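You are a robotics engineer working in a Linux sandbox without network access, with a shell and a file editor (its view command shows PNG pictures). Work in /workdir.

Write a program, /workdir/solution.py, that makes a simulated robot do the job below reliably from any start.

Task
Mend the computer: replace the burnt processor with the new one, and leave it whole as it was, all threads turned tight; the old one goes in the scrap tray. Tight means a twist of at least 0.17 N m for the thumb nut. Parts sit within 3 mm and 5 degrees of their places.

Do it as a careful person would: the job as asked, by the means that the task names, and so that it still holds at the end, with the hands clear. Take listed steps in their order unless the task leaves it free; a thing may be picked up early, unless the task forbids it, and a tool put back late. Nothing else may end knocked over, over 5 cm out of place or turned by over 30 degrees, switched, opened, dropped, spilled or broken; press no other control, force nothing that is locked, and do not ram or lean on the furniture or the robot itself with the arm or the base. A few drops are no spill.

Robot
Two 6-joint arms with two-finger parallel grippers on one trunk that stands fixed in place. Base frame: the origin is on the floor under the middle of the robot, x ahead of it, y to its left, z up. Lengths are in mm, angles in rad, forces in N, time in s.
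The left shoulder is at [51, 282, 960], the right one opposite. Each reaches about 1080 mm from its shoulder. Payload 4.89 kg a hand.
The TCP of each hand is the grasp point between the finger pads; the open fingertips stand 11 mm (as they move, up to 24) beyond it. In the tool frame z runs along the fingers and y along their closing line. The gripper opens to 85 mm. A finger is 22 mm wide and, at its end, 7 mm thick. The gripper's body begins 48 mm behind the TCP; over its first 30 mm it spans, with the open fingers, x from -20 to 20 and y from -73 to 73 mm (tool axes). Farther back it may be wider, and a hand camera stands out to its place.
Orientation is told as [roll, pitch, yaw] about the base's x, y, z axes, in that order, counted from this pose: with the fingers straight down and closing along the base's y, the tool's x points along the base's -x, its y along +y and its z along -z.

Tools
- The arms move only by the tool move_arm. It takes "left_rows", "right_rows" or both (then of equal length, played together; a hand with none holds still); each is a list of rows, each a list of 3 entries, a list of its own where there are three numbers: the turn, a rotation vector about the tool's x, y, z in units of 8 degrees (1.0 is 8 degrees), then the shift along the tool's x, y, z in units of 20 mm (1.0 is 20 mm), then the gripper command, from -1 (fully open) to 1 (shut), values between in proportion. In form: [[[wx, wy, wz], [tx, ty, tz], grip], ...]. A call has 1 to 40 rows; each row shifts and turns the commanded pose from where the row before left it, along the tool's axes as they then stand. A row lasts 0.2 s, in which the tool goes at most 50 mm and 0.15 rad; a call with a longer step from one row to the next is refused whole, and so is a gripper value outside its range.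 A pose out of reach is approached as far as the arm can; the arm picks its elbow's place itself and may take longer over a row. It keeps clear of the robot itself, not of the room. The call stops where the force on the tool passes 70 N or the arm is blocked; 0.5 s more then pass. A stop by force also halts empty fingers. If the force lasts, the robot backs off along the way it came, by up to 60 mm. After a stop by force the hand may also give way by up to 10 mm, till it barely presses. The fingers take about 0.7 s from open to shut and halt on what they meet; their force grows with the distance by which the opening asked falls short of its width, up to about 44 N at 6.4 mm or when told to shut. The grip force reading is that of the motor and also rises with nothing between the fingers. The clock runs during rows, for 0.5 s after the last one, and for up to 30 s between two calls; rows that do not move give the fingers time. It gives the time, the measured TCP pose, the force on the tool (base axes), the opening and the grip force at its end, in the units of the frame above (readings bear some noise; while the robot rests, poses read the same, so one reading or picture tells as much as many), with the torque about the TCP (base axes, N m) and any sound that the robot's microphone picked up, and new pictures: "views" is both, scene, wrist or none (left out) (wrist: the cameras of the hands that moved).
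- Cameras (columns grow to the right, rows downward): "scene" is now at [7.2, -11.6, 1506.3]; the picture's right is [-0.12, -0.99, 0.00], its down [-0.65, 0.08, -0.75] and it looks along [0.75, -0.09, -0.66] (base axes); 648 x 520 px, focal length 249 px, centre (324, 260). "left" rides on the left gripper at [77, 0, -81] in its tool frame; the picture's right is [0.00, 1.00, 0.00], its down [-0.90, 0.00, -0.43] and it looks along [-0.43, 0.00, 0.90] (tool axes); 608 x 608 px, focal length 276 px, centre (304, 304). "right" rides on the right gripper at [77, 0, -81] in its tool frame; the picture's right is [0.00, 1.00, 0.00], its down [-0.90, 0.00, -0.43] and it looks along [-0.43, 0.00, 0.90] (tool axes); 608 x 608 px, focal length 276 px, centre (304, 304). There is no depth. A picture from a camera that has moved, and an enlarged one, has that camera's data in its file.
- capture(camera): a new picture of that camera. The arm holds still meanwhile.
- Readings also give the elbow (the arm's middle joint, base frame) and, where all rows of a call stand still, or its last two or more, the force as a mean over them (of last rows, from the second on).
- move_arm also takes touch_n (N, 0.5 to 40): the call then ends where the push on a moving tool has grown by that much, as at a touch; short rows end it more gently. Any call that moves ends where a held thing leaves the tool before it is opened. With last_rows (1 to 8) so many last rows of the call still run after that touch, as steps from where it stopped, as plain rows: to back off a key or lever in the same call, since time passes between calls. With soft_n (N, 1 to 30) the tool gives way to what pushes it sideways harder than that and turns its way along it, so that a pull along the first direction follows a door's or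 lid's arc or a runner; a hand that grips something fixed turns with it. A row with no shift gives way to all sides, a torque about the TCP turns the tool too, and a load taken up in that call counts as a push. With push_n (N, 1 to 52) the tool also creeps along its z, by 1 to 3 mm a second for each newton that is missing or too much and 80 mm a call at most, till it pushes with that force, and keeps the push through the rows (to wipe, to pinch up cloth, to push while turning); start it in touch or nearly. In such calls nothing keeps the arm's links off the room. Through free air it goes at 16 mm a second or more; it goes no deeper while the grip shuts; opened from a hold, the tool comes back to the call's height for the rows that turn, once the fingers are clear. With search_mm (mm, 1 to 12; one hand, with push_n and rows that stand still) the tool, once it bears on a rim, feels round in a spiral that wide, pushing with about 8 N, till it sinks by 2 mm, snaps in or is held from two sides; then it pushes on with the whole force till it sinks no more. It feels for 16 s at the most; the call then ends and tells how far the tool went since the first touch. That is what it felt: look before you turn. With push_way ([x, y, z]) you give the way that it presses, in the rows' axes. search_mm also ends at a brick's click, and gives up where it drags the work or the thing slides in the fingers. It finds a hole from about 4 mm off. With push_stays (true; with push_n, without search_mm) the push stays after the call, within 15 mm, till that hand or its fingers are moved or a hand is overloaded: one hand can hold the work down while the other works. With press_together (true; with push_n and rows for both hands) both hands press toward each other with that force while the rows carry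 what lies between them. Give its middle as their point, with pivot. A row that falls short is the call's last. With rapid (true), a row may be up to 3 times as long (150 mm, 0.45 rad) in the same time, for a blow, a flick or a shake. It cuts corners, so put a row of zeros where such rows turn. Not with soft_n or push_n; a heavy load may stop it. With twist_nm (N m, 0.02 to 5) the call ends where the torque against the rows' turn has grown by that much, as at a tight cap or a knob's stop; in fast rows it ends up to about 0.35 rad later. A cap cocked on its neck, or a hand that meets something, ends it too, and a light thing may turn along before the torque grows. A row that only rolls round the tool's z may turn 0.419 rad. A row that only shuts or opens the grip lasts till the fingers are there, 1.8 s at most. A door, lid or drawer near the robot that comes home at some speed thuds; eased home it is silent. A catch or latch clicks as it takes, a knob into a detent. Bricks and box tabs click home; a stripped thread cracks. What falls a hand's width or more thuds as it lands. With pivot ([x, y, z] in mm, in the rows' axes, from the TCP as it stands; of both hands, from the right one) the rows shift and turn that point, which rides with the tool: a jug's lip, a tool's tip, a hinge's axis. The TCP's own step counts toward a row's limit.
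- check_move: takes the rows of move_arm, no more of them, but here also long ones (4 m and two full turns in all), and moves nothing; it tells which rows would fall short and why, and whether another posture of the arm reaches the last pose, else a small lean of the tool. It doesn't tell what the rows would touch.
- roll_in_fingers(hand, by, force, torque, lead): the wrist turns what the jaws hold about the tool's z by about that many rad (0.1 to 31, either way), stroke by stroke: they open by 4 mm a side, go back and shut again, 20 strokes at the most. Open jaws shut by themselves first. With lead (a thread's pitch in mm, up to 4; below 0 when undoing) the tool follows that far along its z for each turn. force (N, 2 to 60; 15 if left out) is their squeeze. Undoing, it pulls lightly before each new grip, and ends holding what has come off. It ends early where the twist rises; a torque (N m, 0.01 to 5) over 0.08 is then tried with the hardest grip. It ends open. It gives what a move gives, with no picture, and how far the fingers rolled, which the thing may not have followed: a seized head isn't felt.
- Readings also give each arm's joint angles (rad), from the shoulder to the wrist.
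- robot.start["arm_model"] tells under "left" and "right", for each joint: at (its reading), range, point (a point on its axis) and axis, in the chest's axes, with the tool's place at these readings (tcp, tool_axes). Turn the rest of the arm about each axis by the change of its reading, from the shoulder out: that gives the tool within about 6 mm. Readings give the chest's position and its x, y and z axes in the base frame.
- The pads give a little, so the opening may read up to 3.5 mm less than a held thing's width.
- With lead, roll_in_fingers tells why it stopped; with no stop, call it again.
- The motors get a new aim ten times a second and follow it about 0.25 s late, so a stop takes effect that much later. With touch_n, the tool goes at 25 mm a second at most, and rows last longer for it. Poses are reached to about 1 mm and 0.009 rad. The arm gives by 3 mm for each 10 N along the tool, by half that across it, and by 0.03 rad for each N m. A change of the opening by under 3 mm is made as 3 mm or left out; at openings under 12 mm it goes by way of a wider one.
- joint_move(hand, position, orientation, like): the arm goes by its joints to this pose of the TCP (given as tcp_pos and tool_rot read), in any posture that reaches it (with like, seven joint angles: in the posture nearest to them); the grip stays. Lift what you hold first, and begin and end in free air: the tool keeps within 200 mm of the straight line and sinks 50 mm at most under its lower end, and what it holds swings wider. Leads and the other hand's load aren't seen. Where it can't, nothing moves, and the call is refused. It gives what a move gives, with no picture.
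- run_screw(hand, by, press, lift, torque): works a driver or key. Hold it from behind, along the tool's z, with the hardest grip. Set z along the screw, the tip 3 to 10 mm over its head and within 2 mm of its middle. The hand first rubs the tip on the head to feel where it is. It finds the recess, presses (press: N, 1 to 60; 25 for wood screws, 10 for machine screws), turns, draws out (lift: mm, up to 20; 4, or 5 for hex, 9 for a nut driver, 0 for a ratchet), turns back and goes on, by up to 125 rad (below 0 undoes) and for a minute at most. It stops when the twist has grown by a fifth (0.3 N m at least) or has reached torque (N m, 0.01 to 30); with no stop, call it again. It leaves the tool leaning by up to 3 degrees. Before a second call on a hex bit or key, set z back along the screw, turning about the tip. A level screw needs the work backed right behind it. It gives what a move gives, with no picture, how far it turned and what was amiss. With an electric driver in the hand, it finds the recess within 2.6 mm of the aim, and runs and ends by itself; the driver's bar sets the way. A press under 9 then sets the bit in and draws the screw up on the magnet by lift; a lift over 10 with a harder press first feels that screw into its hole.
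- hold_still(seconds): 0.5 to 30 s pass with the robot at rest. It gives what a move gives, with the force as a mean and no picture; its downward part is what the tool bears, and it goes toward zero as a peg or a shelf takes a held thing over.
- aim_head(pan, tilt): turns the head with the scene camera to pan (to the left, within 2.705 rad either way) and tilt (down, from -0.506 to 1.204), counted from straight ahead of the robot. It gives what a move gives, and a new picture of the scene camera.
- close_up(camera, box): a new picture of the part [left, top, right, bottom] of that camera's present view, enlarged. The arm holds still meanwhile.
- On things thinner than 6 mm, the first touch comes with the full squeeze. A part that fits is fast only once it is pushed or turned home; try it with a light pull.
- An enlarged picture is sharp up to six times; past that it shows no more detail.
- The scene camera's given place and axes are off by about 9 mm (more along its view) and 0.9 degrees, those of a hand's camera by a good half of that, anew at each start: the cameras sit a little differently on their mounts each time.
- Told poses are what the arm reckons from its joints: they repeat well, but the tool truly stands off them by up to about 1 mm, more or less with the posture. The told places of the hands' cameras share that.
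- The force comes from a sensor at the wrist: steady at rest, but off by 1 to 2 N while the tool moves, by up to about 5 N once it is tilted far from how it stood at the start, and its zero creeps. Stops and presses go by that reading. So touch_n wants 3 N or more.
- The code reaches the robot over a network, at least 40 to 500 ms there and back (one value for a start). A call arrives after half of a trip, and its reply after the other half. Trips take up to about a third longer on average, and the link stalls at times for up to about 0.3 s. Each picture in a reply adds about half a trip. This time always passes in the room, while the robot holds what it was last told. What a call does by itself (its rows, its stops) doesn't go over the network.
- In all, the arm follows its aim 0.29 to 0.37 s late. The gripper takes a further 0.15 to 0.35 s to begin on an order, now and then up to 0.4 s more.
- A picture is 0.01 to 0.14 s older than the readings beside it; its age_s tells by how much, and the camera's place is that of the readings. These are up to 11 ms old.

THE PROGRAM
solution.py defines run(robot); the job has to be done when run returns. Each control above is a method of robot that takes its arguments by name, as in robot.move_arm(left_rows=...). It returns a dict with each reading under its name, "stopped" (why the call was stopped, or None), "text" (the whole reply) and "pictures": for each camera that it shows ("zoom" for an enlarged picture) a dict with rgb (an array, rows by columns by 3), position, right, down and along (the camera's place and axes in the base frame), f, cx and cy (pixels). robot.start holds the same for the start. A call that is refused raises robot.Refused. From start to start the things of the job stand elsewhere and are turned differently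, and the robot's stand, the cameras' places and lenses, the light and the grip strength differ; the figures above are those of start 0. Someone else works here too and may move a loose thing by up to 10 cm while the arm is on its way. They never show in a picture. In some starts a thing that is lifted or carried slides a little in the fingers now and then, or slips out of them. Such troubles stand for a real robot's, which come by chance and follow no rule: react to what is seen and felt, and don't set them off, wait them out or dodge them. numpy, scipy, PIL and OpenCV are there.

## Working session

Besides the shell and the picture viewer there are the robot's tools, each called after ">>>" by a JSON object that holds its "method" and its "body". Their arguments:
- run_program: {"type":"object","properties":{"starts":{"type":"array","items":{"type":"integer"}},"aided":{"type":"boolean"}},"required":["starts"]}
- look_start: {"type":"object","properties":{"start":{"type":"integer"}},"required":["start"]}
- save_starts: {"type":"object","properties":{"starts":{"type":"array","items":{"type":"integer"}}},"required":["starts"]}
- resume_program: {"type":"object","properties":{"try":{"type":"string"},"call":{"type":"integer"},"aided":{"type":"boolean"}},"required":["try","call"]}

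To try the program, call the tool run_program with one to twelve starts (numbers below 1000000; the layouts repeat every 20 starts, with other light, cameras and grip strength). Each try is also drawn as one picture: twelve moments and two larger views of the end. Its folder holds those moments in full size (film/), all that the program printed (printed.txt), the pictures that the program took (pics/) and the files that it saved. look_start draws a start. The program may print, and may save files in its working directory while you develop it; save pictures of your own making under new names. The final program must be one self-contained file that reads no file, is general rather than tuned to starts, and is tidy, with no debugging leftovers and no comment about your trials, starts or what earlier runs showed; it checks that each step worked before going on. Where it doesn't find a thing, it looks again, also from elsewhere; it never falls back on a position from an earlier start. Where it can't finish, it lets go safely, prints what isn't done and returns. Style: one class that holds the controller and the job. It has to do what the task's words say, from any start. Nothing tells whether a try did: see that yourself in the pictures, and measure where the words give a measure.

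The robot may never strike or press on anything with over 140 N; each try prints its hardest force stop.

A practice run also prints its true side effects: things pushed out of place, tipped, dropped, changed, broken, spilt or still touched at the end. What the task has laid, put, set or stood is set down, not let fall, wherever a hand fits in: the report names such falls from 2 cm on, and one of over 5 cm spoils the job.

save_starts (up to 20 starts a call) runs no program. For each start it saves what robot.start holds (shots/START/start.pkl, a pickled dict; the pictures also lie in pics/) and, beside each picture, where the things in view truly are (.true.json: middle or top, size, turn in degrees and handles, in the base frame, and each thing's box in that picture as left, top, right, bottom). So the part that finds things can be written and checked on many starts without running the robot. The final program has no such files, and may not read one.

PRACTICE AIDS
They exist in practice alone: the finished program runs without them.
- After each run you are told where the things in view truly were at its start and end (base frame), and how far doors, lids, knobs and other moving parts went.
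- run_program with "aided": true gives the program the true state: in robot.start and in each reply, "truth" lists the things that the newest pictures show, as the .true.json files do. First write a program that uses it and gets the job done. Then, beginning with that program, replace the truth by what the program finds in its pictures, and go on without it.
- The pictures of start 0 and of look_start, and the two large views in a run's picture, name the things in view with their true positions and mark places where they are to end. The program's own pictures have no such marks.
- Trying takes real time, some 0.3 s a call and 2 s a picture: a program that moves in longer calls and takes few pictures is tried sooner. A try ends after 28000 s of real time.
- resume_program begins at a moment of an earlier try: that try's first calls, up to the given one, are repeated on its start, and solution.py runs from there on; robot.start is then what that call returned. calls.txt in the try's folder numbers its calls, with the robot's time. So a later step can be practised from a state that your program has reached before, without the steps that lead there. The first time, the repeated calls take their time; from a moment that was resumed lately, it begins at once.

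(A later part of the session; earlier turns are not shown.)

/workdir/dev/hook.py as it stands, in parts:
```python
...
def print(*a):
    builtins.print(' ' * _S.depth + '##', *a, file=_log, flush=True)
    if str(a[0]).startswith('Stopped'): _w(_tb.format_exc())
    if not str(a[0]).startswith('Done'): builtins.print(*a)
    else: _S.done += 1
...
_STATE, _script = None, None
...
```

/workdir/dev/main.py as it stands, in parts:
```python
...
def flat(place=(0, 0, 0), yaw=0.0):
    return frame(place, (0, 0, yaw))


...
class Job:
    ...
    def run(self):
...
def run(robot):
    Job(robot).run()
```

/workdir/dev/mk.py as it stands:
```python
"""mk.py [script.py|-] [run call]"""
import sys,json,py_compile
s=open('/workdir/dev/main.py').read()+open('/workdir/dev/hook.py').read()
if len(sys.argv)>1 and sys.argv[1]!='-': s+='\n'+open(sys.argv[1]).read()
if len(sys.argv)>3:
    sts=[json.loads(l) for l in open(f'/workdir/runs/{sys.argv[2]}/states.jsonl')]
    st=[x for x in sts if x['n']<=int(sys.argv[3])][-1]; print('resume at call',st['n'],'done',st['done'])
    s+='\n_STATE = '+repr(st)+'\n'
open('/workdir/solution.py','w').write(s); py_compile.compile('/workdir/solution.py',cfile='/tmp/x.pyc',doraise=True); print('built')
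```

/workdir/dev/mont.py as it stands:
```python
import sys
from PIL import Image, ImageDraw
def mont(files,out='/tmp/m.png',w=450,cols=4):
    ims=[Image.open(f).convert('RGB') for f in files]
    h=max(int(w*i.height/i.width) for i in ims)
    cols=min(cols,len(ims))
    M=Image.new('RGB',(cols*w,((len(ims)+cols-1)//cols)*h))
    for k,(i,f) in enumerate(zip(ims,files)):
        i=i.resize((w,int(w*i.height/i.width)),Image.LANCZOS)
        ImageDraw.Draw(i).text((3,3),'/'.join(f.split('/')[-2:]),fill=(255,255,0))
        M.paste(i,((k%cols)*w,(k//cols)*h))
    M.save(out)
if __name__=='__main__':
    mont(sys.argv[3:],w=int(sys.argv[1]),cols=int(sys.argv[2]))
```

```bash
cd /workdir; for r in 031_start70 031_start62 032_start70 032_start74; do echo == $r; grep -n -B3 -A3 "has slipped" runs/$r/log.txt | grep -E "slipped|\.[0-9]+ t" | cut -c1-120 | tail -12; python3 -c "
import json
print([(s['n'],s['done']) for s in map(json.loads,open('runs/$r/states.jsonl'))])"; head -3 runs/$r/calls.txt | cut -c1-150; done
```

```text
== 031_start70
476:  ## The clamp bar has slipped out of the fingers.
477-  .208 t517 l n1  p[765.8, 121.6, 853.9] r[-0.004, -0.005, -1.564] F[-0.1, -0.6, 0.3] Tz0.01 o26.8 
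1128-  .367 t960 r n2  p[748.7, -155.3, 823.2] r[0.002, -0.002, 1.565] F[0.3, -0.6, -3.9] Tz-0.02 o56.0 
1129-  .368 t963 r n8  p[796.4, 2.8, 876.2] r[0.003, -0.003, 1.565] F[-0.1, -0.7, 0.3] Tz-0.03 o0.0 row 7 (right hand): 
1130-  .369 t964 r n1  p[796.4, 2.7, 876.2] r[0.002, -0.005, 1.566] F[0.0, -1.0, 0.1] Tz-0.03 o0.0 
1131:  ## The cooler has slipped out of the fingers.
1132-  .370 t966 r n1  p[796.4, 2.7, 876.2] r[0.002, -0.005, 1.566] F[0.1, -0.9, 0.2] Tz-0.04 o67.2 
3349-  .539 t2023 r n8  p[804.4, 29.9, 876.7] r[-0.002, -0.003, 1.571] F[-0.1, -0.2, 0.5] Tz-0.01 o65.6 
3350-  .540 t2024 r n1  p[804.5, 29.8, 876.8] r[-0.002, -0.005, 1.571] F[-0.1, -0.3, 0.9] Tz0.0 o65.6 
3351-  .541 t2026 r n1  p[804.5, 29.8, 876.8] r[-0.002, -0.005, 1.571] F[-0.5, -0.3, 0.7] Tz-0.01 o0.0 
3352:  ## The cooler has slipped out of the fingers.
3353-  .542 t2029 r n1  p[804.5, 29.8, 876.8] r[-0.002, -0.005, 1.571] F[-0.4, -0.2, 0.6] Tz0.0 o67.2 
[(66, 1), (117, 1), (136, 2), (192, 3), (208, 3), (234, 4), (252, 5), (270, 6), (276, 6), (298, 6), (303, 6), (311, 8), (331, 8), (350, 8), (355, 9), (370, 9), (526, 9), (542, 9)]
1 2.7 s move_arm
2 6.0 s move_arm
3 7.5 s aim_head
== 031_start62
441-  .228 t464 l n4  p[727.1, 66.5, 878.1] r[0.0, -0.002, -1.583] F[0.1, -0.1, 0.1] Tz0.02 o65.5 
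442-  .229 t465 l n1  p[727.0, 66.4, 878.3] r[-0.002, 0.0, -1.583] F[-0.1, -0.1, 0.0] Tz0.02 o65.5 
443-  .230 t467 l n1  p[727.0, 66.4, 878.2] r[-0.002, 0.0, -1.581] F[0.2, -0.2, 0.1] Tz0.04 o0.0 
444:  ## The cooler has slipped out of the fingers.
445-  .231 t469 l n1  p[727.0, 66.4, 878.3] r[-0.002, 0.0, -1.581] F[0.1, -0.5, 0.0] Tz0.03 o66.8 
1162-  .402 t898 r n5  p[728.6, -89.8, 869.5] r[-0.006, 0.002, 1.569] F[0.5, 0.2, 0.2] Tz0.01 o24.8 
1163-  .403 t899 r n1  p[728.5, -89.8, 869.6] r[-0.006, 0.0, 1.569] F[0.6, -0.2, 0.2] Tz0.0 o24.8 
1164-  .404 t900 r n1  p[728.5, -89.8, 869.7] r[-0.007, 0.0, 1.569] F[0.7, -0.2, 0.1] Tz0.0 o0.0 
1165:  ## The clamp bar has slipped out of the fingers.
1166-  .405 t902 r n1  p[728.5, -89.8, 869.7] r[-0.007, 0.0, 1.569] F[0.3, -0.6, 0.1] Tz0.01 o26.9 
[(64, 1), (117, 2), (178, 3), (196, 4), (215, 5), (231, 5), (277, 6), (283, 6), (305, 6), (310, 6), (318, 8), (338, 8), (343, 9), (360, 9), (365, 10), (383, 10), (388, 11), (405, 11), (434, 11), (453, 11), (458, 12), (512, 12), (517, 13), (571, 13), (576, 14), (599, 15), (619, 16), (624, 16)]
1 2.8 s move_arm
2 4.8 s move_arm
3 6.0 s aim_head
== 032_start70
260:  ## The second nut has slipped out of the fingers.
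261-  .118 t287 r n1  p[818.6, -56.0, 852.6] r[0.002, -0.004, 1.909] F[0.7, 0.0, 0.3] Tz0.0 o36.0 
461-  .204 t503 l n4  p[765.9, 122.1, 853.1] r[0.0, -0.005, -1.573] F[1.0, 0.1, 0.3] Tz0.01 o24.8 
462-  .205 t505 l n1  p[765.9, 122.0, 852.9] r[0.0, -0.003, -1.573] F[0.9, -0.1, 0.3] Tz0.02 o24.8 
463-  .206 t507 l n1  p[765.9, 122.0, 852.9] r[0.0, -0.003, -1.573] F[0.7, -0.2, 0.4] Tz0.01 o0.0 
464:  ## The clamp bar has slipped out of the fingers.
465-  .207 t508 l n1  p[765.9, 122.0, 852.9] r[0.0, -0.003, -1.573] F[0.8, 0.0, 0.1] Tz0.01 o26.8 
1374-  .466 t1140 l n18  p[804.1, 77.4, 874.2] r[-0.002, 0.003, 2.391] F[0.6, -0.1, 0.5] Tz0.0 o34.0 
1375-  .467 t1141 l n1  p[804.2, 77.3, 874.1] r[0.0, 0.003, 2.39] F[0.4, 0.2, 0.6] Tz0.01 o34.0 
1376-  .468 t1143 l n1  p[804.2, 77.3, 874.1] r[0.0, 0.003, 2.39] F[0.4, 0.0, 0.5] Tz0.0 o0.0 
1377:  ## The first nut has slipped out of the fingers.
1378-  .469 t1145 l n1  p[804.2, 77.3, 874.1] r[0.0, 0.003, 2.39] F[0.5, 0.1, 0.4] Tz0.01 o36.0 
[(68, 1), (118, 1), (137, 2), (191, 3), (207, 3), (231, 4), (250, 5), (268, 6), (276, 6), (296, 6), (301, 6), (310, 8), (329, 8), (348, 8), (353, 9), (360, 9), (377, 9), (382, 10), (405, 10), (410, 11), (429, 11), (448, 11), (453, 12), (469, 12), (533, 12), (538, 13), (592, 13), (597, 14), (618, 15), (644, 16), (650, 16)]
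1 2.7 s move_arm
2 5.9 s move_arm
3 7.5 s aim_head
== 032_start74
678:  ## The cooler has slipped out of the fingers.
679-  .306 t648 l n1  p[747.5, 51.3, 877.8] r[0.005, 0.002, -1.567] F[-0.3, -0.2, -0.2] Tz0.03 o66.8 
1346-  .447 t994 r n5  p[773.5, -14.1, 874.8] r[-0.004, 0.0, -1.571] F[0.5, -0.4, -0.7] Tz0.0 o58.8 
1347-  .448 t995 r n1  p[773.4, -14.2, 875.1] r[-0.004, 0.002, -1.569] F[0.4, -0.7, -0.4] Tz-0.01 o58.8 
1348-  .449 t997 r n1  p[773.4, -14.1, 875.1] r[-0.004, 0.002, -1.569] F[0.2, -0.6, -0.7] Tz-0.01 o0.0 
1349:  ## The fan has slipped out of the fingers.
1350-  .450 t999 r n1  p[773.4, -14.1, 875.1] r[-0.004, 0.002, -1.569] F[0.3, -0.4, -0.4] Tz-0.01 o60.9 
1648-  .532 t1171 l n27  p[759.4, 80.9, 873.4] r[0.005, -0.003, 2.108] F[-0.7, 0.1, 0.2] Tz0.01 o33.6 
1649-  .533 t1172 l n1  p[759.7, 81.2, 873.3] r[0.005, -0.003, 2.108] F[-0.5, -0.1, 0.1] Tz0.02 o33.6 
1650-  .534 t1173 l n1  p[759.7, 81.2, 873.4] r[0.005, -0.003, 2.108] F[-0.4, -0.2, -0.1] Tz0.02 o0.0 
1651:  ## The first nut has slipped out of the fingers.
1652-  .535 t1175 l n1  p[759.7, 81.2, 873.4] r[0.005, -0.003, 2.108] F[-0.3, -0.1, 0.0] Tz0.02 o36.0 
[(64, 1), (116, 2), (173, 3), (191, 4), (210, 5), (230, 6), (236, 6), (255, 6), (260, 6), (268, 8), (286, 8), (291, 9), (306, 9), (317, 9), (328, 9), (341, 9), (351, 9), (358, 9), (366, 9), (378, 9), (388, 9), (409, 9), (428, 9), (433, 10), (450, 10), (469, 10), (488, 10), (494, 11), (513, 11), (518, 12), (535, 12), (581, 12), (640, 12), (645, 13), (699, 13), (704, 14), (727, 15), (753, 16), (759, 16)]
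1 2.6 s move_arm
2 4.9 s move_arm
3 6.3 s aim_head
```

```bash
cd /workdir; cat > dev/s_trail.py <<'EOF'
def _script(j):
    c = j.stack[0]
    c.trail = [c.pose, flat((-17, -57, 0)) @ c.pose]
    steps = j.steps()[_STATE['done']:_STATE['done'] + 1]; j.steps = lambda: steps
    j.run()
EOF
python3 dev/mk.py dev/s_trail.py 031_start70 370
```

```text
resume at call 370 done 9
built
```

>>> {"method": "resume_program", "body": {"try": "031_start70", "call": 370, "aided": true}}

```text
start 70: the program ran to its end; ended at 1200 s after 59 calls; force stops 0; side effects: none; picture: runs/039_start70/film.png
truly, at the start (base frame, mm): new processor middle [955.0, 200.0, 760.0], turned -90.0 degrees; copper cooler middle [805.0, 30.0, 798.0], turned -90.0 degrees; cooler fan middle [805.0, 30.0, 811.0], turned -90.0 degrees; clamp bar middle [805.0, 30.0, 821.0], turned -90.0 degrees; thumb nut middle [805.0, 72.0, 831.0], turned -90.0 degrees; thumb nut middle [805.0, -12.0, 831.0], turned -90.0 degrees; retro scrap top [965.0, -160.0, 753.0], turned -90.0 degrees; computer mainboard middle [830.0, 20.0, 791.0], turned -90.0 degrees
truly, at the end (base frame, mm): new processor middle [805.0, 30.0, 776.0], turned -90.0 degrees; copper cooler middle [805.0, 31.0, 798.0], turned -90.0 degrees; cooler fan middle [765.0, 221.0, 755.0], turned -90.0 degrees; clamp bar middle [765.0, 220.0, 764.0], turned -90.0 degrees; thumb nut middle [840.0, -125.0, 756.0], turned -154.0 degrees; burnt processor middle [954.0, -160.0, 756.0], turned -180.0 degrees; retro scrap top [965.0, -160.0, 753.0], turned -90.0 degrees
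Looking for the cooler.
```

```bash
cd /workdir; grep -v "^ *\.[0-9]" runs/039_start70/log.txt | grep -v "refine\|has_colours" | cut -c1-200 | head -90
```

```text
> locate cooler
 > inspect cooler cooler 2
  < close_up v374 
  < recognise () 
  < confirm False cooler[-68.4 -27.7 97.3 y-0.1 l0.2,0.1]TRUE[-76.4 -104.0 -1..101 y-7 t47]
  < close_up v376 
  < recognise () 
  < confirm False cooler[-68.4 -27.7 97.3 y-0.1 l0.2,0.1]TRUE[-76.4 -104.0 -1..101 y-7 t47]
 < inspect False cooler[-68.4 -27.7 97.3 y-0.1 l0.2,0.1]TRUE[-76.4 -104.0 -1..101 y-7 t47]
 ## Looking for the cooler.
 > inspect cooler <cooler [-85.4 -84.7 97.3 y-0.1 l0.2,0.1] 0.00> 2
  < close_up v378 
  < recognise (..5) 
  < confirm False cooler[-68.4 -27.7 97.3 y-0.1 l0.2,0.1]TRUE[-76.4 -104.0 -1..101 y-7 t47]
  < close_up v380 
  < recognise (<cooler [-75.7 -92.2 23.4 y-3.4 l22.3,1.1] 0.64>,<cooler [-73.3 -89.8 26.6 y-6.0 l41.4,-5.1] 0.90>,<cooler_side [-65.1 -81.7 21.9 y170.3 l6.8,-46.7] 0.64>) 
  < confirm False cooler[-68.4 -27.7 97.3 y-0.1 l0.2,0.1]TRUE[-76.4 -104.0 -1..101 y-7 t47]
  < close_up v382 
  < recognise (<cooler_side [-81.6 -92.2 47.5 y-3.5 l5.1,-0.2] 0.67>,<cooler [-71.7 -90.8 26.1 y-5.6 l43.8,0.4] 0.78>,<cooler_side [-60.7 -95.5 53.0 y169.1 l0.0,-34.3] 0.66>,<cooler [-77.4 -89.8 41.0 
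  < confirm True cooler[-76.2 -90.1 37.4 y-4.2 l46.9,0.9]TRUE[-76.4 -104.0 -1..101 y-7 t47]
 < inspect True cooler[-76.2 -90.1 37.4 y-4.2 l46.9,0.9]TRUE[-76.4 -104.0 -1..101 y-7 t47]
< locate None 
< plan None 
< plan (right,[0.0 8.6 33.5 y90.0 l-25.8,0.0]) 
> pick cooler right [0.0 8.6 33.5 y90.0 l-25.8,0.0]
 > grip cooler right [0.0 8.6 33.5 y90.0 l-25.8,0.0] None
  < close_up v385 
  < confirm True cooler[-76.6 -90.1 36.9 y-4.1 l46.8,1.5]TRUE[-76.4 -104.0 -1..101 y-7 t47]
  < lower -1.13 at [-75.5 -108.9 65.0 y86.9 l21.0,3.5] goal [-75.1 -108.7 66.1 y87.0 l21.0,3.3]
 < grip True hold [7.5 0.0 -33.0 y-90.0 l0.0,-25.8]
< pick True 
> put_aside
 > hover [-115.0 -185.0 0.0 y0.0 l0.0,0.0] 17
   < close_up v392 
  < check_hold None hold [7.5 0.4 -33.0 y-89.7 l0.0,-25.8] at [-115.4 -185.6 17.2 y0.6 l-0.1,-0.1]TRUE[-115.4 -185.0 17..57 y1 t1]
 < hover True 
 > touch_down [-115.0 -185.0 0.0 y0.0 l0.0,0.0]
  < lower 4.62 at [-114.7 -177.4 33.6 y89.8 l-25.7,0.2] goal [-114.5 -177.4 29.0 y89.7 l-25.8,0.1]
 < touch_down 0.62 
< put_aside True 
> locate cooler
 > inspect cooler cooler 2
  < close_up v398 
  < recognise (<cooler [-115.1 -185.0 0.0 y-0.3 l0.0,0.0] 0.92>,<cooler [-115.1 -185.0 0.0 y-0.3 l0.0,0.0] 0.92>) 
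  < confirm False cooler[-115.2 -185.0 0.6 y0.1 l0.1,0.2]TRUE[-115.4 -185.0 0..38 y0 t0]
  < close_up v400 
  < recognise (<cooler [-114.7 -184.6 0.0 y-0.1 l0.0,0.0] 1.00>,<cooler [-115.0 -184.6 0.0 y-0.2 l0.0,0.0] 0.79>,<cooler_side [-133.9 -191.1 0.0 y179.9 l0.0,0.0] 0.68>) 
  < confirm True cooler[-115.0 -184.8 0.0 y-0.2 l0.0,0.0]TRUE[-115.4 -185.0 0..38 y0 t0]
 < inspect True cooler[-115.0 -184.8 0.0 y-0.2 l0.0,0.0]TRUE[-115.4 -185.0 0..38 y0 t0]
< locate None 
< plan (right,[0.0 0.0 30.7 y90.0 l0.0,0.0]) 
> locate new processor
 > inspect new processor new processor 2
  < close_up v402 
   < turned_to_mark [-59.4 0.1 24.2 y0.2 l0.0,0.0] 
  < recognise (<chip [-59.4 0.1 24.2 y0.2 l0.0,0.0] 0.95>) 
  < confirm False chip[-59.4 0.3 24.2 y0.1 l0.0,0.0]TRUE[-60.4 0.0 24..30 y0 t0]
  < close_up v405 
   < turned_to_mark [-59.2 -0.0 24.2 y0.2 l0.0,0.0] 
  < recognise (<chip [-59.2 -0.0 24.2 y0.2 l0.0,0.0] 0.88>) 
  < confirm True chip[-59.3 0.1 24.2 y0.3 l0.0,0.0]TRUE[-60.4 0.0 24..30 y0 t0]
 < inspect True chip[-59.3 0.1 24.2 y0.3 l0.0,0.0]TRUE[-60.4 0.0 24..30 y0 t0]
< locate None 
> locate cooler
 > inspect cooler cooler 2
  < close_up v408 
  < recognise (<cooler [-114.6 -184.6 0.0 y-0.2 l0.0,0.0] 1.00>) 
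  < confirm False cooler[-115.0 -184.8 0.0 y-0.2 l0.0,0.0]TRUE[-115.4 -185.0 0..38 y0 t0]
  < close_up v410 
  < recognise (<cooler [-115.2 -184.9 0.0 y-0.2 l0.0,0.0] 0.84>) 
  < confirm True cooler[-115.0 -184.8 0.0 y-0.2 l0.0,0.0]TRUE[-115.4 -185.0 0..38 y0 t0]
 < inspect True cooler[-115.0 -184.8 0.0 y-0.2 l0.0,0.0]TRUE[-115.4 -185.0 0..38 y0 t0]
< locate None 
< plan (right,[0.0 0.0 30.7 y90.0 l0.0,0.0]) 
> pick cooler right [0.0 0.0 30.7 y90.0 l0.0,0.0]
 > grip cooler right [0.0 0.0 30.7 y90.0 l0.0,0.0] None
  < close_up v412 
  < confirm True cooler[-115.2 -184.8 0.0 y-0.3 l0.0,0.0]TRUE[-115.4 -185.0 0..38 y0 t0]
  < lower -0.47 at [-114.9 -184.2 30.2 y90.0 l-0.2,-0.0] goal [-115.2 -184.8 30.7 y89.7 l0.0,0.0]
 < grip True hold [-0.4 0.0 -30.4 y-90.3 l0.0,-0.2]
< pick True 
> insert
 > hover [-59.8 0.3 30.3 y0.0 l0.0,0.0] 65.00
   < close_up v420 
  < check_hold None hold [-0.8 0.0 -30.4 y-90.1 l0.0,-0.2] at [-59.4 0.5 96.3 y0.3 l-0.1,0.1]TRUE[-59.4 1.0 96..135 y0 t0]
 < hover True 
 > touch_down [-59.8 0.3 30.3 y0.0 l0.0,0.0]
  < lower 4.22 at [-59.4 1.6 60.9 y90.5 l-0.3,0.1] goal [-59.8 1.2 56.7 y90.2 l-0.2,-0.0]
 < touch_down 0.22 
< insert True 
```

View /workdir/runs/039_start70/film.png

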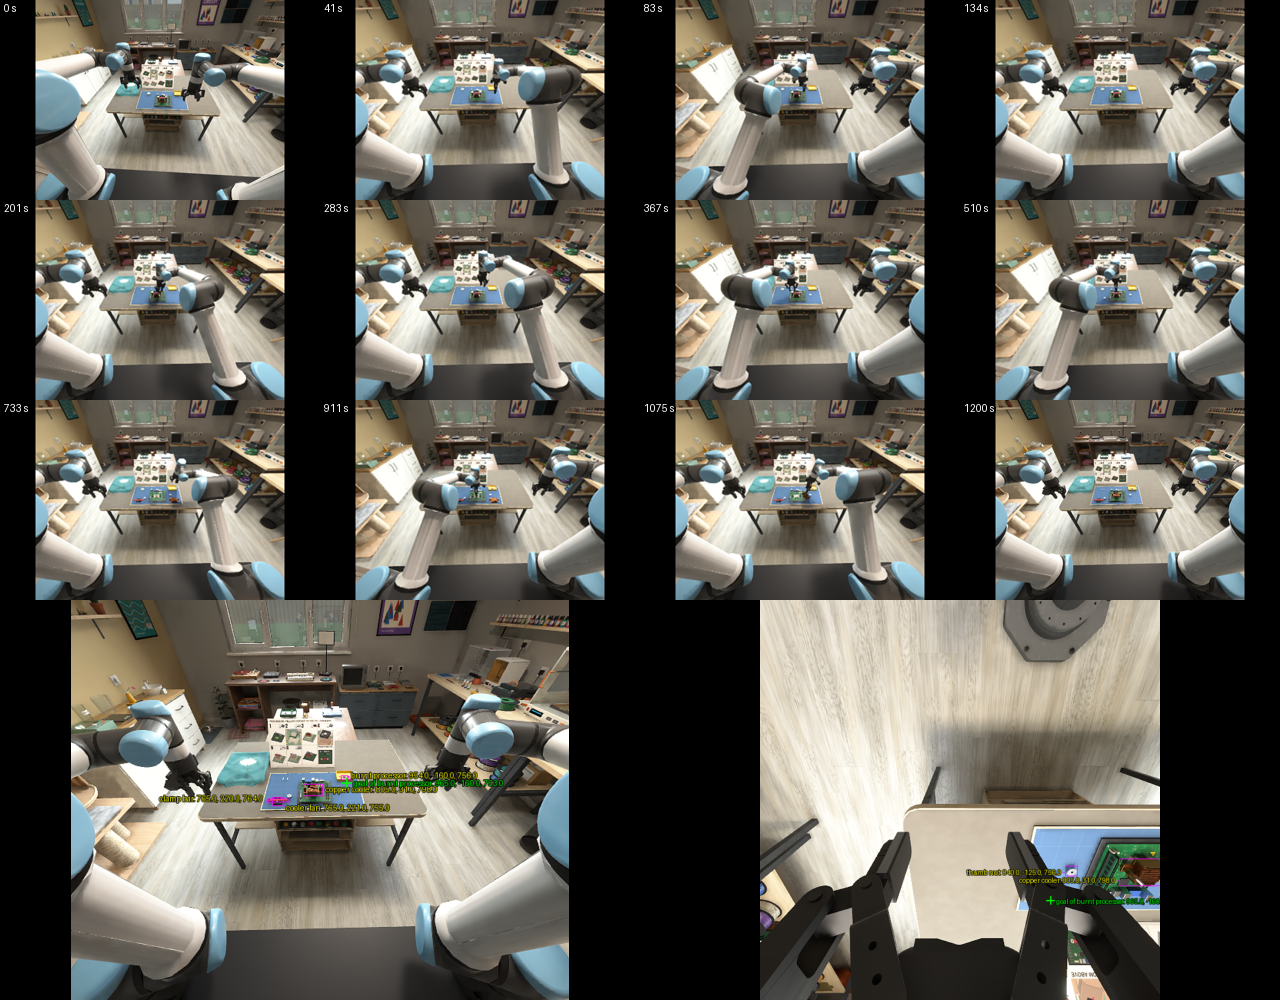

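```bash
cd /workdir; cp dev/main.py solution.py; cp dev/main.py dev/main_040.py; python3 -m pyflakes solution.py 2>&1 | head; grep -n "open(\|import " solution.py
```

```text
python3.13: No module named pyflakes
7:from itertools import product, zip_longest
8:from types import SimpleNamespace
10:import cv2
11:import numpy as np
12:from numpy.lib.stride_tricks import sliding_window_view
13:from numpy.linalg import inv, norm
14:from scipy.ndimage import gaussian_filter1d
15:from scipy.optimize import least_squares
16:from scipy.spatial.distance import cdist
17:from scipy.spatial.transform import Rotation
```

>>> {"method": "run_program", "body": {"starts": [500,501,502,503,504,505,506,507,508,509,510,511]}}

```text
start 500: the program ran to its end; ended at 1199 s after 560 calls; force stops 0; side effects: none; picture: runs/040_start500/film.png
truly, at the start (base frame, mm): new processor middle [905.0, 50.0, 760.0], turned -90.0 degrees; copper cooler middle [755.0, -120.0, 798.0], turned -90.0 degrees; cooler fan middle [755.0, -120.0, 811.0], turned -90.0 degrees; clamp bar middle [755.0, -120.0, 821.0], turned -90.0 degrees; thumb nut middle [755.0, -78.0, 831.0], turned -90.0 degrees; thumb nut middle [755.0, -162.0, 831.0], turned -90.0 degrees; retro scrap top [915.0, -310.0, 753.0], turned -90.0 degrees
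truly, at the end (base frame, mm): new processor middle [755.0, -119.0, 776.0], turned -90.0 degrees; copper cooler middle [754.0, -119.0, 798.0], turned -90.0 degrees; cooler fan middle [754.0, -119.0, 811.0], turned -90.0 degrees; clamp bar middle [755.0, -120.0, 821.0], turned -90.0 degrees; thumb nut middle [755.0, -78.0, 831.0], turned -31.0 degrees; thumb nut middle [755.0, -162.0, 831.0], turned -70.0 degrees; burnt processor middle [915.0, -310.0, 756.0], turned 180.0 degrees; retro scrap top [915.0, -310.0, 753.0], turned -90.0 degrees
Done: find the computer, the new processor and the tray
Done: take off the second nut
Done: take off the first nut
Done: take off the clamp bar
Done: take off the fan
Done: take off the cooler
Done: scrap the burnt processor
Done: read the mark of the socket
Done: fit the new processor
Done: put back the cooler
Done: put back the fan
Done: put back the clamp bar
Looking for the first nut.
Done: put back the first nut
Done: put back the second nut
The nut bore a twist of 0.27 N m.
Done: tighten the first nut
The nut bore a twist of 0.30 N m.
Done: tighten the second nut
Done: see that the burnt processor is still in the tray

start 501: the program ran to its end; ended at 1117 s after 535 calls; force stops 0; side effects: none; picture: runs/040_start501/film.png
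truly, at the start (base frame, mm): new processor middle [905.0, 150.0, 760.0], turned -90.0 degrees; copper cooler middle [755.0, -20.0, 798.0], turned -90.0 degrees; cooler fan middle [755.0, -20.0, 811.0], turned -90.0 degrees; clamp bar middle [755.0, -20.0, 821.0], turned -90.0 degrees; thumb nut middle [755.0, 22.0, 831.0], turned -90.0 degrees; thumb nut middle [755.0, -62.0, 831.0], turned -90.0 degrees; retro scrap top [915.0, -210.0, 753.0], turned -90.0 degrees; computer mainboard middle [780.0, -30.0, 791.0], turned -90.0 degrees; scrap tray middle [915.0, -210.0, 760.0], turned -90.0 degrees; computer work board middle [815.0, -20.0, 748.0], turned -90.0 degrees
truly, at the end (base frame, mm): new processor middle [755.0, -19.0, 776.0], turned -90.0 degrees; copper cooler middle [756.0, -19.0, 798.0], turned -90.0 degrees; cooler fan middle [756.0, -19.0, 811.0], turned -90.0 degrees; clamp bar middle [756.0, -19.0, 821.0], turned -90.0 degrees; thumb nut middle [755.0, 22.0, 831.0], turned -132.0 degrees; thumb nut middle [755.0, -62.0, 831.0], turned 52.0 degrees; burnt processor middle [915.0, -210.0, 756.0], turned 180.0 degrees; retro scrap top [915.0, -210.0, 753.0], turned -90.0 degrees
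Done: find the computer, the new processor and the tray
Done: take off the second nut
Done: take off the first nut
Done: take off the clamp bar
Done: take off the fan
Done: take off the cooler
Done: scrap the burnt processor
Done: read the mark of the socket
Done: fit the new processor
Done: put back the cooler
Done: put back the fan
Done: put back the clamp bar
Done: put back the first nut
Done: put back the second nut
The nut bore a twist of 0.29 N m.
Done: tighten the first nut
The nut bore a twist of 0.30 N m.
Done: tighten the second nut
Done: see that the burnt processor is still in the tray

start 502: the program ran to its end; ended at 1036 s after 532 calls; force stops 0; side effects: none; picture: runs/040_start502/film.png
truly, at the start (base frame, mm): new processor middle [905.0, 150.0, 760.0], turned -90.0 degrees; copper cooler middle [755.0, -20.0, 798.0], turned -90.0 degrees; cooler fan middle [755.0, -20.0, 811.0], turned -90.0 degrees; clamp bar middle [755.0, -20.0, 821.0], turned -90.0 degrees; thumb nut middle [755.0, 22.0, 831.0], turned -90.0 degrees; thumb nut middle [755.0, -62.0, 831.0], turned -90.0 degrees; retro scrap top [915.0, -210.0, 753.0], turned -90.0 degrees; computer mainboard middle [780.0, -30.0, 791.0], turned -90.0 degrees; computer work board middle [815.0, -20.0, 748.0], turned -90.0 degrees; scrap tray middle [915.0, -210.0, 760.0], turned -90.0 degrees
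truly, at the end (base frame, mm): new processor middle [754.0, -20.0, 776.0], turned -90.0 degrees; copper cooler middle [755.0, -20.0, 798.0], turned -90.0 degrees; cooler fan middle [755.0, -20.0, 811.0], turned -90.0 degrees; clamp bar middle [754.0, -19.0, 821.0], turned -90.0 degrees; thumb nut middle [755.0, 22.0, 831.0], turned 51.0 degrees; thumb nut middle [755.0, -62.0, 831.0], turned 56.0 degrees; burnt processor middle [915.0, -210.0, 756.0], turned -180.0 degrees; retro scrap top [915.0, -210.0, 753.0], turned -90.0 degrees
Done: find the computer, the new processor and the tray
Done: take off the second nut
Done: take off the first nut
Done: take off the clamp bar
Done: take off the fan
Done: take off the cooler
Done: scrap the burnt processor
Done: read the mark of the socket
Done: fit the new processor
Done: put back the cooler
Done: put back the fan
Done: put back the clamp bar
Done: put back the first nut
Done: put back the second nut
The nut bore a twist of 0.27 N m.
Done: tighten the first nut
The nut bore a twist of 0.28 N m.
Done: tighten the second nut
Done: see that the burnt processor is still in the tray

start 503: the program ran to its end; ended at 1120 s after 557 calls; force stops 0; side effects: none; picture: runs/040_start503/film.png
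truly, at the start (base frame, mm): new processor middle [905.0, 150.0, 760.0], turned -90.0 degrees; copper cooler middle [755.0, -20.0, 798.0], turned -90.0 degrees; cooler fan middle [755.0, -20.0, 811.0], turned -90.0 degrees; clamp bar middle [755.0, -20.0, 821.0], turned -90.0 degrees; thumb nut middle [755.0, 22.0, 831.0], turned -90.0 degrees; thumb nut middle [755.0, -62.0, 831.0], turned -90.0 degrees; retro scrap top [915.0, -210.0, 753.0], turned -90.0 degrees; computer mainboard middle [780.0, -30.0, 791.0], turned -90.0 degrees; scrap tray middle [915.0, -210.0, 760.0], turned -90.0 degrees; computer work board middle [815.0, -20.0, 748.0], turned -90.0 degrees
truly, at the end (base frame, mm): new processor middle [755.0, -20.0, 776.0], turned -90.0 degrees; copper cooler middle [755.0, -20.0, 798.0], turned -90.0 degrees; cooler fan middle [755.0, -20.0, 811.0], turned -90.0 degrees; clamp bar middle [754.0, -20.0, 821.0], turned -90.0 degrees; thumb nut middle [755.0, 22.0, 831.0], turned -127.0 degrees; thumb nut middle [755.0, -62.0, 831.0], turned 32.0 degrees; burnt processor middle [914.0, -210.0, 756.0], turned -180.0 degrees; retro scrap top [915.0, -210.0, 753.0], turned -90.0 degrees
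Done: find the computer, the new processor and the tray
Done: take off the second nut
Done: take off the first nut
Done: take off the clamp bar
Done: take off the fan
Done: take off the cooler
Done: scrap the burnt processor
Done: read the mark of the socket
Done: fit the new processor
Done: put back the cooler
Done: put back the fan
Done: put back the clamp bar
Done: put back the first nut
Looking for the second nut.
Done: put back the second nut
The nut bore a twist of 0.30 N m.
Done: tighten the first nut
The nut bore a twist of 0.28 N m.
Done: tighten the second nut
Done: see that the burnt processor is still in the tray

start 504: the program ran to its end; ended at 1268 s after 561 calls; force stops 0; side effects: none; picture: runs/040_start504/film.png
truly, at the start (base frame, mm): new processor middle [955.0, 200.0, 760.0], turned -90.0 degrees; copper cooler middle [805.0, 30.0, 798.0], turned -90.0 degrees; cooler fan middle [805.0, 30.0, 811.0], turned -90.0 degrees; clamp bar middle [805.0, 30.0, 821.0], turned -90.0 degrees; thumb nut middle [805.0, 72.0, 831.0], turned -90.0 degrees; thumb nut middle [805.0, -12.0, 831.0], turned -90.0 degrees; retro scrap top [965.0, -160.0, 753.0], turned -90.0 degrees; computer mainboard middle [830.0, 20.0, 791.0], turned -90.0 degrees; scrap tray middle [965.0, -160.0, 760.0], turned -90.0 degrees
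truly, at the end (base frame, mm): new processor middle [805.0, 30.0, 776.0], turned -90.0 degrees; copper cooler middle [805.0, 30.0, 798.0], turned -90.0 degrees; cooler fan middle [805.0, 30.0, 811.0], turned -90.0 degrees; clamp bar middle [804.0, 30.0, 821.0], turned -90.0 degrees; thumb nut middle [805.0, 72.0, 831.0], turned -34.0 degrees; thumb nut middle [805.0, -12.0, 831.0], turned 54.0 degrees; burnt processor middle [964.0, -160.0, 756.0], turned 180.0 degrees; retro scrap top [965.0, -160.0, 753.0], turned -90.0 degrees
Done: find the computer, the new processor and the tray
Done: take off the second nut
Done: take off the first nut
Done: take off the clamp bar
Done: take off the fan
Done: take off the cooler
Done: scrap the burnt processor
Done: read the mark of the socket
Done: fit the new processor
Done: put back the cooler
Done: put back the fan
Done: put back the clamp bar
Done: put back the first nut
Done: put back the second nut
The nut bore a twist of 0.28 N m.
Done: tighten the first nut
The nut bore a twist of 0.29 N m.
Done: tighten the second nut
Done: see that the burnt processor is still in the tray

start 505: the program ran to its end; ended at 1201 s after 531 calls; force stops 0; side effects: none; picture: runs/040_start505/film.png
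truly, at the start (base frame, mm): new processor middle [905.0, 250.0, 760.0], turned -90.0 degrees; copper cooler middle [755.0, 80.0, 798.0], turned -90.0 degrees; cooler fan middle [755.0, 80.0, 811.0], turned -90.0 degrees; clamp bar middle [755.0, 80.0, 821.0], turned -90.0 degrees; thumb nut middle [755.0, 122.0, 831.0], turned -90.0 degrees; thumb nut middle [755.0, 38.0, 831.0], turned -90.0 degrees; retro scrap top [915.0, -110.0, 753.0], turned -90.0 degrees; scrap tray middle [915.0, -110.0, 760.0], turned -90.0 degrees; computer mainboard middle [780.0, 70.0, 791.0], turned -90.0 degrees
truly, at the end (base frame, mm): new processor middle [755.0, 80.0, 776.0], turned -90.0 degrees; copper cooler middle [755.0, 80.0, 798.0], turned -90.0 degrees; cooler fan middle [754.0, 80.0, 811.0], turned -90.0 degrees; clamp bar middle [755.0, 80.0, 821.0], turned -90.0 degrees; thumb nut middle [755.0, 122.0, 831.0], turned -125.0 degrees; thumb nut middle [755.0, 38.0, 831.0], turned -37.0 degrees; burnt processor middle [915.0, -110.0, 756.0], turned -180.0 degrees; retro scrap top [915.0, -110.0, 753.0], turned -90.0 degrees
Done: find the computer, the new processor and the tray
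Done: take off the second nut
Done: take off the first nut
Done: take off the clamp bar
Done: take off the fan
Done: take off the cooler
Done: scrap the burnt processor
Done: read the mark of the socket
Done: fit the new processor
Done: put back the cooler
Done: put back the fan
Done: put back the clamp bar
Done: put back the first nut
Done: put back the second nut
The nut bore a twist of 0.31 N m.
Done: tighten the first nut
The nut bore a twist of 0.32 N m.
Done: tighten the second nut
Done: see that the burnt processor is still in the tray

start 506: the program ran to its end; ended at 1072 s after 536 calls; force stops 0; side effects: none; picture: runs/040_start506/film.png
truly, at the start (base frame, mm): new processor middle [905.0, 150.0, 760.0], turned -90.0 degrees; copper cooler middle [755.0, -20.0, 798.0], turned -90.0 degrees; cooler fan middle [755.0, -20.0, 811.0], turned -90.0 degrees; clamp bar middle [755.0, -20.0, 821.0], turned -90.0 degrees; thumb nut middle [755.0, 22.0, 831.0], turned -90.0 degrees; thumb nut middle [755.0, -62.0, 831.0], turned -90.0 degrees; retro scrap top [915.0, -210.0, 753.0], turned -90.0 degrees; computer mainboard middle [780.0, -30.0, 791.0], turned -90.0 degrees
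truly, at the end (base frame, mm): new processor middle [755.0, -20.0, 776.0], turned -90.0 degrees; copper cooler middle [755.0, -20.0, 798.0], turned -90.0 degrees; cooler fan middle [755.0, -19.0, 811.0], turned -90.0 degrees; clamp bar middle [755.0, -20.0, 821.0], turned -90.0 degrees; thumb nut middle [755.0, 22.0, 831.0], turned -125.0 degrees; thumb nut middle [755.0, -62.0, 831.0], turned -111.0 degrees; burnt processor middle [914.0, -209.0, 756.0], turned 180.0 degrees; retro scrap top [915.0, -210.0, 753.0], turned -90.0 degrees
Done: find the computer, the new processor and the tray
The second nut has slipped out of the fingers.
Done: take off the second nut
Done: take off the first nut
Done: take off the clamp bar
Done: take off the fan
Done: take off the cooler
Done: scrap the burnt processor
Done: read the mark of the socket
Done: fit the new processor
Done: put back the cooler
Done: put back the fan
Done: put back the clamp bar
Done: put back the first nut
Done: put back the second nut
The nut bore a twist of 0.29 N m.
Done: tighten the first nut
The nut bore a twist of 0.31 N m.
Done: tighten the second nut
Done: see that the burnt processor is still in the tray

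start 507: the program ran to its end; ended at 1297 s after 535 calls; force stops 0; side effects: none; picture: runs/040_start507/film.png
truly, at the start (base frame, mm): new processor middle [905.0, 200.0, 760.0], turned -90.0 degrees; copper cooler middle [755.0, 30.0, 798.0], turned -90.0 degrees; cooler fan middle [755.0, 30.0, 811.0], turned -90.0 degrees; clamp bar middle [755.0, 30.0, 821.0], turned -90.0 degrees; thumb nut middle [755.0, 72.0, 831.0], turned -90.0 degrees; thumb nut middle [755.0, -12.0, 831.0], turned -90.0 degrees; retro scrap top [915.0, -160.0, 753.0], turned -90.0 degrees; computer mainboard middle [780.0, 20.0, 791.0], turned -90.0 degrees
truly, at the end (base frame, mm): new processor middle [755.0, 30.0, 776.0], turned -91.0 degrees; copper cooler middle [755.0, 30.0, 798.0], turned -90.0 degrees; cooler fan middle [755.0, 30.0, 811.0], turned -90.0 degrees; clamp bar middle [755.0, 30.0, 821.0], turned -90.0 degrees; thumb nut middle [755.0, 72.0, 831.0], turned 54.0 degrees; thumb nut middle [755.0, -12.0, 831.0], turned -34.0 degrees; burnt processor middle [916.0, -160.0, 756.0], turned 0.0 degrees; retro scrap top [915.0, -160.0, 753.0], turned -90.0 degrees
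Done: find the computer, the new processor and the tray
Done: take off the second nut
Done: take off the first nut
Done: take off the clamp bar
Done: take off the fan
Done: take off the cooler
Done: scrap the burnt processor
Done: read the mark of the socket
Done: fit the new processor
Done: put back the cooler
Done: put back the fan
Done: put back the clamp bar
Done: put back the first nut
Done: put back the second nut
The nut bore a twist of 0.30 N m.
Done: tighten the first nut
The nut bore a twist of 0.28 N m.
Done: tighten the second nut
Done: see that the burnt processor is still in the tray

start 508: the program ran to its end; ended at 1077 s after 542 calls; force stops 0; side effects: none; picture: runs/040_start508/film.png
truly, at the start (base frame, mm): new processor middle [905.0, 150.0, 760.0], turned -90.0 degrees; copper cooler middle [755.0, -20.0, 798.0], turned -90.0 degrees; cooler fan middle [755.0, -20.0, 811.0], turned -90.0 degrees; clamp bar middle [755.0, -20.0, 821.0], turned -90.0 degrees; thumb nut middle [755.0, 22.0, 831.0], turned -90.0 degrees; thumb nut middle [755.0, -62.0, 831.0], turned -90.0 degrees; retro scrap top [915.0, -210.0, 753.0], turned -90.0 degrees; scrap tray middle [915.0, -210.0, 760.0], turned -90.0 degrees; computer mainboard middle [780.0, -30.0, 791.0], turned -90.0 degrees
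truly, at the end (base frame, mm): new processor middle [754.0, -20.0, 776.0], turned -90.0 degrees; copper cooler middle [754.0, -20.0, 798.0], turned -90.0 degrees; cooler fan middle [754.0, -20.0, 811.0], turned -90.0 degrees; clamp bar middle [755.0, -20.0, 821.0], turned -90.0 degrees; thumb nut middle [754.0, 21.0, 831.0], turned -126.0 degrees; thumb nut middle [755.0, -63.0, 831.0], turned 45.0 degrees; burnt processor middle [915.0, -211.0, 756.0], turned -180.0 degrees; retro scrap top [915.0, -210.0, 753.0], turned -90.0 degrees
Done: find the computer, the new processor and the tray
Done: take off the second nut
Done: take off the first nut
Done: take off the clamp bar
Done: take off the fan
Done: take off the cooler
Done: scrap the burnt processor
Done: read the mark of the socket
Done: fit the new processor
Done: put back the cooler
Done: put back the fan
Done: put back the clamp bar
Done: put back the first nut
Looking for the second nut.
Done: put back the second nut
The nut bore a twist of 0.29 N m.
Done: tighten the first nut
The nut bore a twist of 0.30 N m.
Done: tighten the second nut
Done: see that the burnt processor is still in the tray

start 509: the program ran to its end; ended at 1053 s after 528 calls; force stops 0; side effects: none; picture: runs/040_start509/film.png
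truly, at the start (base frame, mm): new processor middle [905.0, 100.0, 760.0], turned -90.0 degrees; copper cooler middle [755.0, -70.0, 798.0], turned -90.0 degrees; cooler fan middle [755.0, -70.0, 811.0], turned -90.0 degrees; clamp bar middle [755.0, -70.0, 821.0], turned -90.0 degrees; thumb nut middle [755.0, -28.0, 831.0], turned -90.0 degrees; thumb nut middle [755.0, -112.0, 831.0], turned -90.0 degrees; retro scrap top [915.0, -260.0, 753.0], turned -90.0 degrees; scrap tray middle [915.0, -260.0, 760.0], turned -90.0 degrees; computer mainboard middle [780.0, -80.0, 791.0], turned -90.0 degrees
truly, at the end (base frame, mm): new processor middle [755.0, -70.0, 776.0], turned -90.0 degrees; copper cooler middle [754.0, -70.0, 798.0], turned -90.0 degrees; cooler fan middle [754.0, -70.0, 811.0], turned -90.0 degrees; clamp bar middle [755.0, -70.0, 821.0], turned -90.0 degrees; thumb nut middle [755.0, -28.0, 831.0], turned -75.0 degrees; thumb nut middle [755.0, -112.0, 831.0], turned 50.0 degrees; burnt processor middle [915.0, -260.0, 756.0], turned -179.0 degrees; retro scrap top [915.0, -260.0, 753.0], turned -90.0 degrees
Done: find the computer, the new processor and the tray
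Done: take off the second nut
Done: take off the first nut
Done: take off the clamp bar
Done: take off the fan
Done: take off the cooler
Done: scrap the burnt processor
Done: read the mark of the socket
Done: fit the new processor
Done: put back the cooler
Done: put back the fan
Done: put back the clamp bar
Done: put back the first nut
Done: put back the second nut
The nut bore a twist of 0.29 N m.
Done: tighten the first nut
The nut bore a twist of 0.29 N m.
Done: tighten the second nut
Done: see that the burnt processor is still in the tray

start 510: the program ran to its end; ended at 1153 s after 566 calls; force stops 0; side effects: none; picture: runs/040_start510/film.png
truly, at the start (base frame, mm): new processor middle [955.0, 200.0, 760.0], turned -90.0 degrees; copper cooler middle [805.0, 30.0, 798.0], turned -90.0 degrees; cooler fan middle [805.0, 30.0, 811.0], turned -90.0 degrees; clamp bar middle [805.0, 30.0, 821.0], turned -90.0 degrees; thumb nut middle [805.0, 72.0, 831.0], turned -90.0 degrees; thumb nut middle [805.0, -12.0, 831.0], turned -90.0 degrees; retro scrap top [965.0, -160.0, 753.0], turned -90.0 degrees; computer mainboard middle [830.0, 20.0, 791.0], turned -90.0 degrees
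truly, at the end (base frame, mm): new processor middle [805.0, 29.0, 776.0], turned -90.0 degrees; copper cooler middle [804.0, 29.0, 798.0], turned -90.0 degrees; cooler fan middle [804.0, 29.0, 811.0], turned -90.0 degrees; clamp bar middle [804.0, 29.0, 821.0], turned -90.0 degrees; thumb nut middle [804.0, 71.0, 831.0], turned -34.0 degrees; thumb nut middle [804.0, -13.0, 831.0], turned 55.0 degrees; burnt processor middle [965.0, -160.0, 756.0], turned 179.0 degrees; retro scrap top [965.0, -160.0, 753.0], turned -90.0 degrees
Done: find the computer, the new processor and the tray
Done: take off the second nut
Done: take off the first nut
Done: take off the clamp bar
Done: take off the fan
Done: take off the cooler
Done: scrap the burnt processor
Done: read the mark of the socket
Done: fit the new processor
Done: put back the cooler
Done: put back the fan
Done: put back the clamp bar
Done: put back the first nut
Done: put back the second nut
The nut bore a twist of 0.27 N m.
Done: tighten the first nut
The nut bore a twist of 0.29 N m.
Done: tighten the second nut
Done: see that the burnt processor is still in the tray

start 511: the program ran to its end; ended at 1134 s after 554 calls; force stops 0; side effects: none; picture: runs/040_start511/film.png
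truly, at the start (base frame, mm): new processor middle [955.0, 200.0, 760.0], turned -90.0 degrees; copper cooler middle [805.0, 30.0, 798.0], turned -90.0 degrees; cooler fan middle [805.0, 30.0, 811.0], turned -90.0 degrees; clamp bar middle [805.0, 30.0, 821.0], turned -90.0 degrees; thumb nut middle [805.0, 72.0, 831.0], turned -90.0 degrees; thumb nut middle [805.0, -12.0, 831.0], turned -90.0 degrees; retro scrap top [965.0, -160.0, 753.0], turned -90.0 degrees
truly, at the end (base frame, mm): new processor middle [806.0, 30.0, 776.0], turned -90.0 degrees; copper cooler middle [805.0, 30.0, 798.0], turned -90.0 degrees; cooler fan middle [805.0, 29.0, 811.0], turned -89.0 degrees; clamp bar middle [805.0, 30.0, 821.0], turned -90.0 degrees; thumb nut middle [806.0, 72.0, 831.0], turned -139.0 degrees; thumb nut middle [806.0, -12.0, 831.0], turned 55.0 degrees; burnt processor middle [965.0, -160.0, 756.0], turned 179.0 degrees; retro scrap top [966.0, -160.0, 753.0], turned -90.0 degrees
Done: find the computer, the new processor and the tray
Done: take off the second nut
Done: take off the first nut
Done: take off the clamp bar
Done: take off the fan
Done: take off the cooler
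Done: scrap the burnt processor
Done: read the mark of the socket
Done: fit the new processor
Done: put back the cooler
Done: put back the fan
Done: put back the clamp bar
Done: put back the first nut
Done: put back the second nut
The nut bore a twist of 0.28 N m.
Done: tighten the first nut
The nut bore a twist of 0.30 N m.
Done: tighten the second nut
Done: see that the burnt processor is still in the tray
```

```bash
cd /workdir; cmp solution.py dev/main_040.py && cmp solution.py runs/040_start511/solution.py && echo "solution.py is the tested build"; cat /tmp/mont.py; cat /tmp/map.py; for s in 500 503 508 506; do echo == $s; grep -c . runs/040_start$s/calls.txt; grep -n "capture" runs/040_start$s/calls.txt | awk -F: '$1>70' | tr '\n' ';' | cut -c1-400; echo; done
```

```text
solution.py is the tested build
import sys,glob,os
from PIL import Image, ImageDraw
run=sys.argv[1]; lo,hi=int(sys.argv[2]),int(sys.argv[3]); S=int(sys.argv[4]) if len(sys.argv)>4 else 260
fs=[f for f in sorted(glob.glob(f'runs/{run}/pics/*.png'), key=lambda f:int(os.path.basename(f).split('_')[0])) if lo<=int(os.path.basename(f).split('_')[0])<=hi]
n=len(fs); c=min(n,1560//S); r=(n+c-1)//c
M=Image.new('RGB',(c*S,r*S))
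for i,f in enumerate(fs):
    im=Image.open(f).convert('RGB').resize((S,S),Image.LANCZOS); ImageDraw.Draw(im).text((3,3),os.path.basename(f)[:-4],fill=(255,255,0))
    M.paste(im,(i%c*S,i//c*S))
M.save('/tmp/m.png'); print(n)
import sys,glob,os,json
run=sys.argv[1]; lo,hi=int(sys.argv[2]),int(sys.argv[3])
calls=[l.split() for l in open(f'runs/{run}/calls.txt')]
zs=sorted(glob.glob(f'runs/{run}/pics/*_zoom.png'), key=lambda f:int(os.path.basename(f).split('_')[0]))
k=0;prev=0
for c in calls:
    tag=''
    if c[3]=='close_up': tag=os.path.basename(zs[k]); k+=1
    if lo<=int(c[0])<=hi: print(c[0],c[1],'%.1f'%(float(c[1])-prev),' '.join(c[3:]),tag)
    prev=float(c[1])
== 500
560
385:385 830.7 s capture;387:387 833.2 s capture;

== 503
557
440:440 907.6 s capture;442:442 909.9 s capture;

== 508
542
430:430 859.2 s capture;

== 506
536
```

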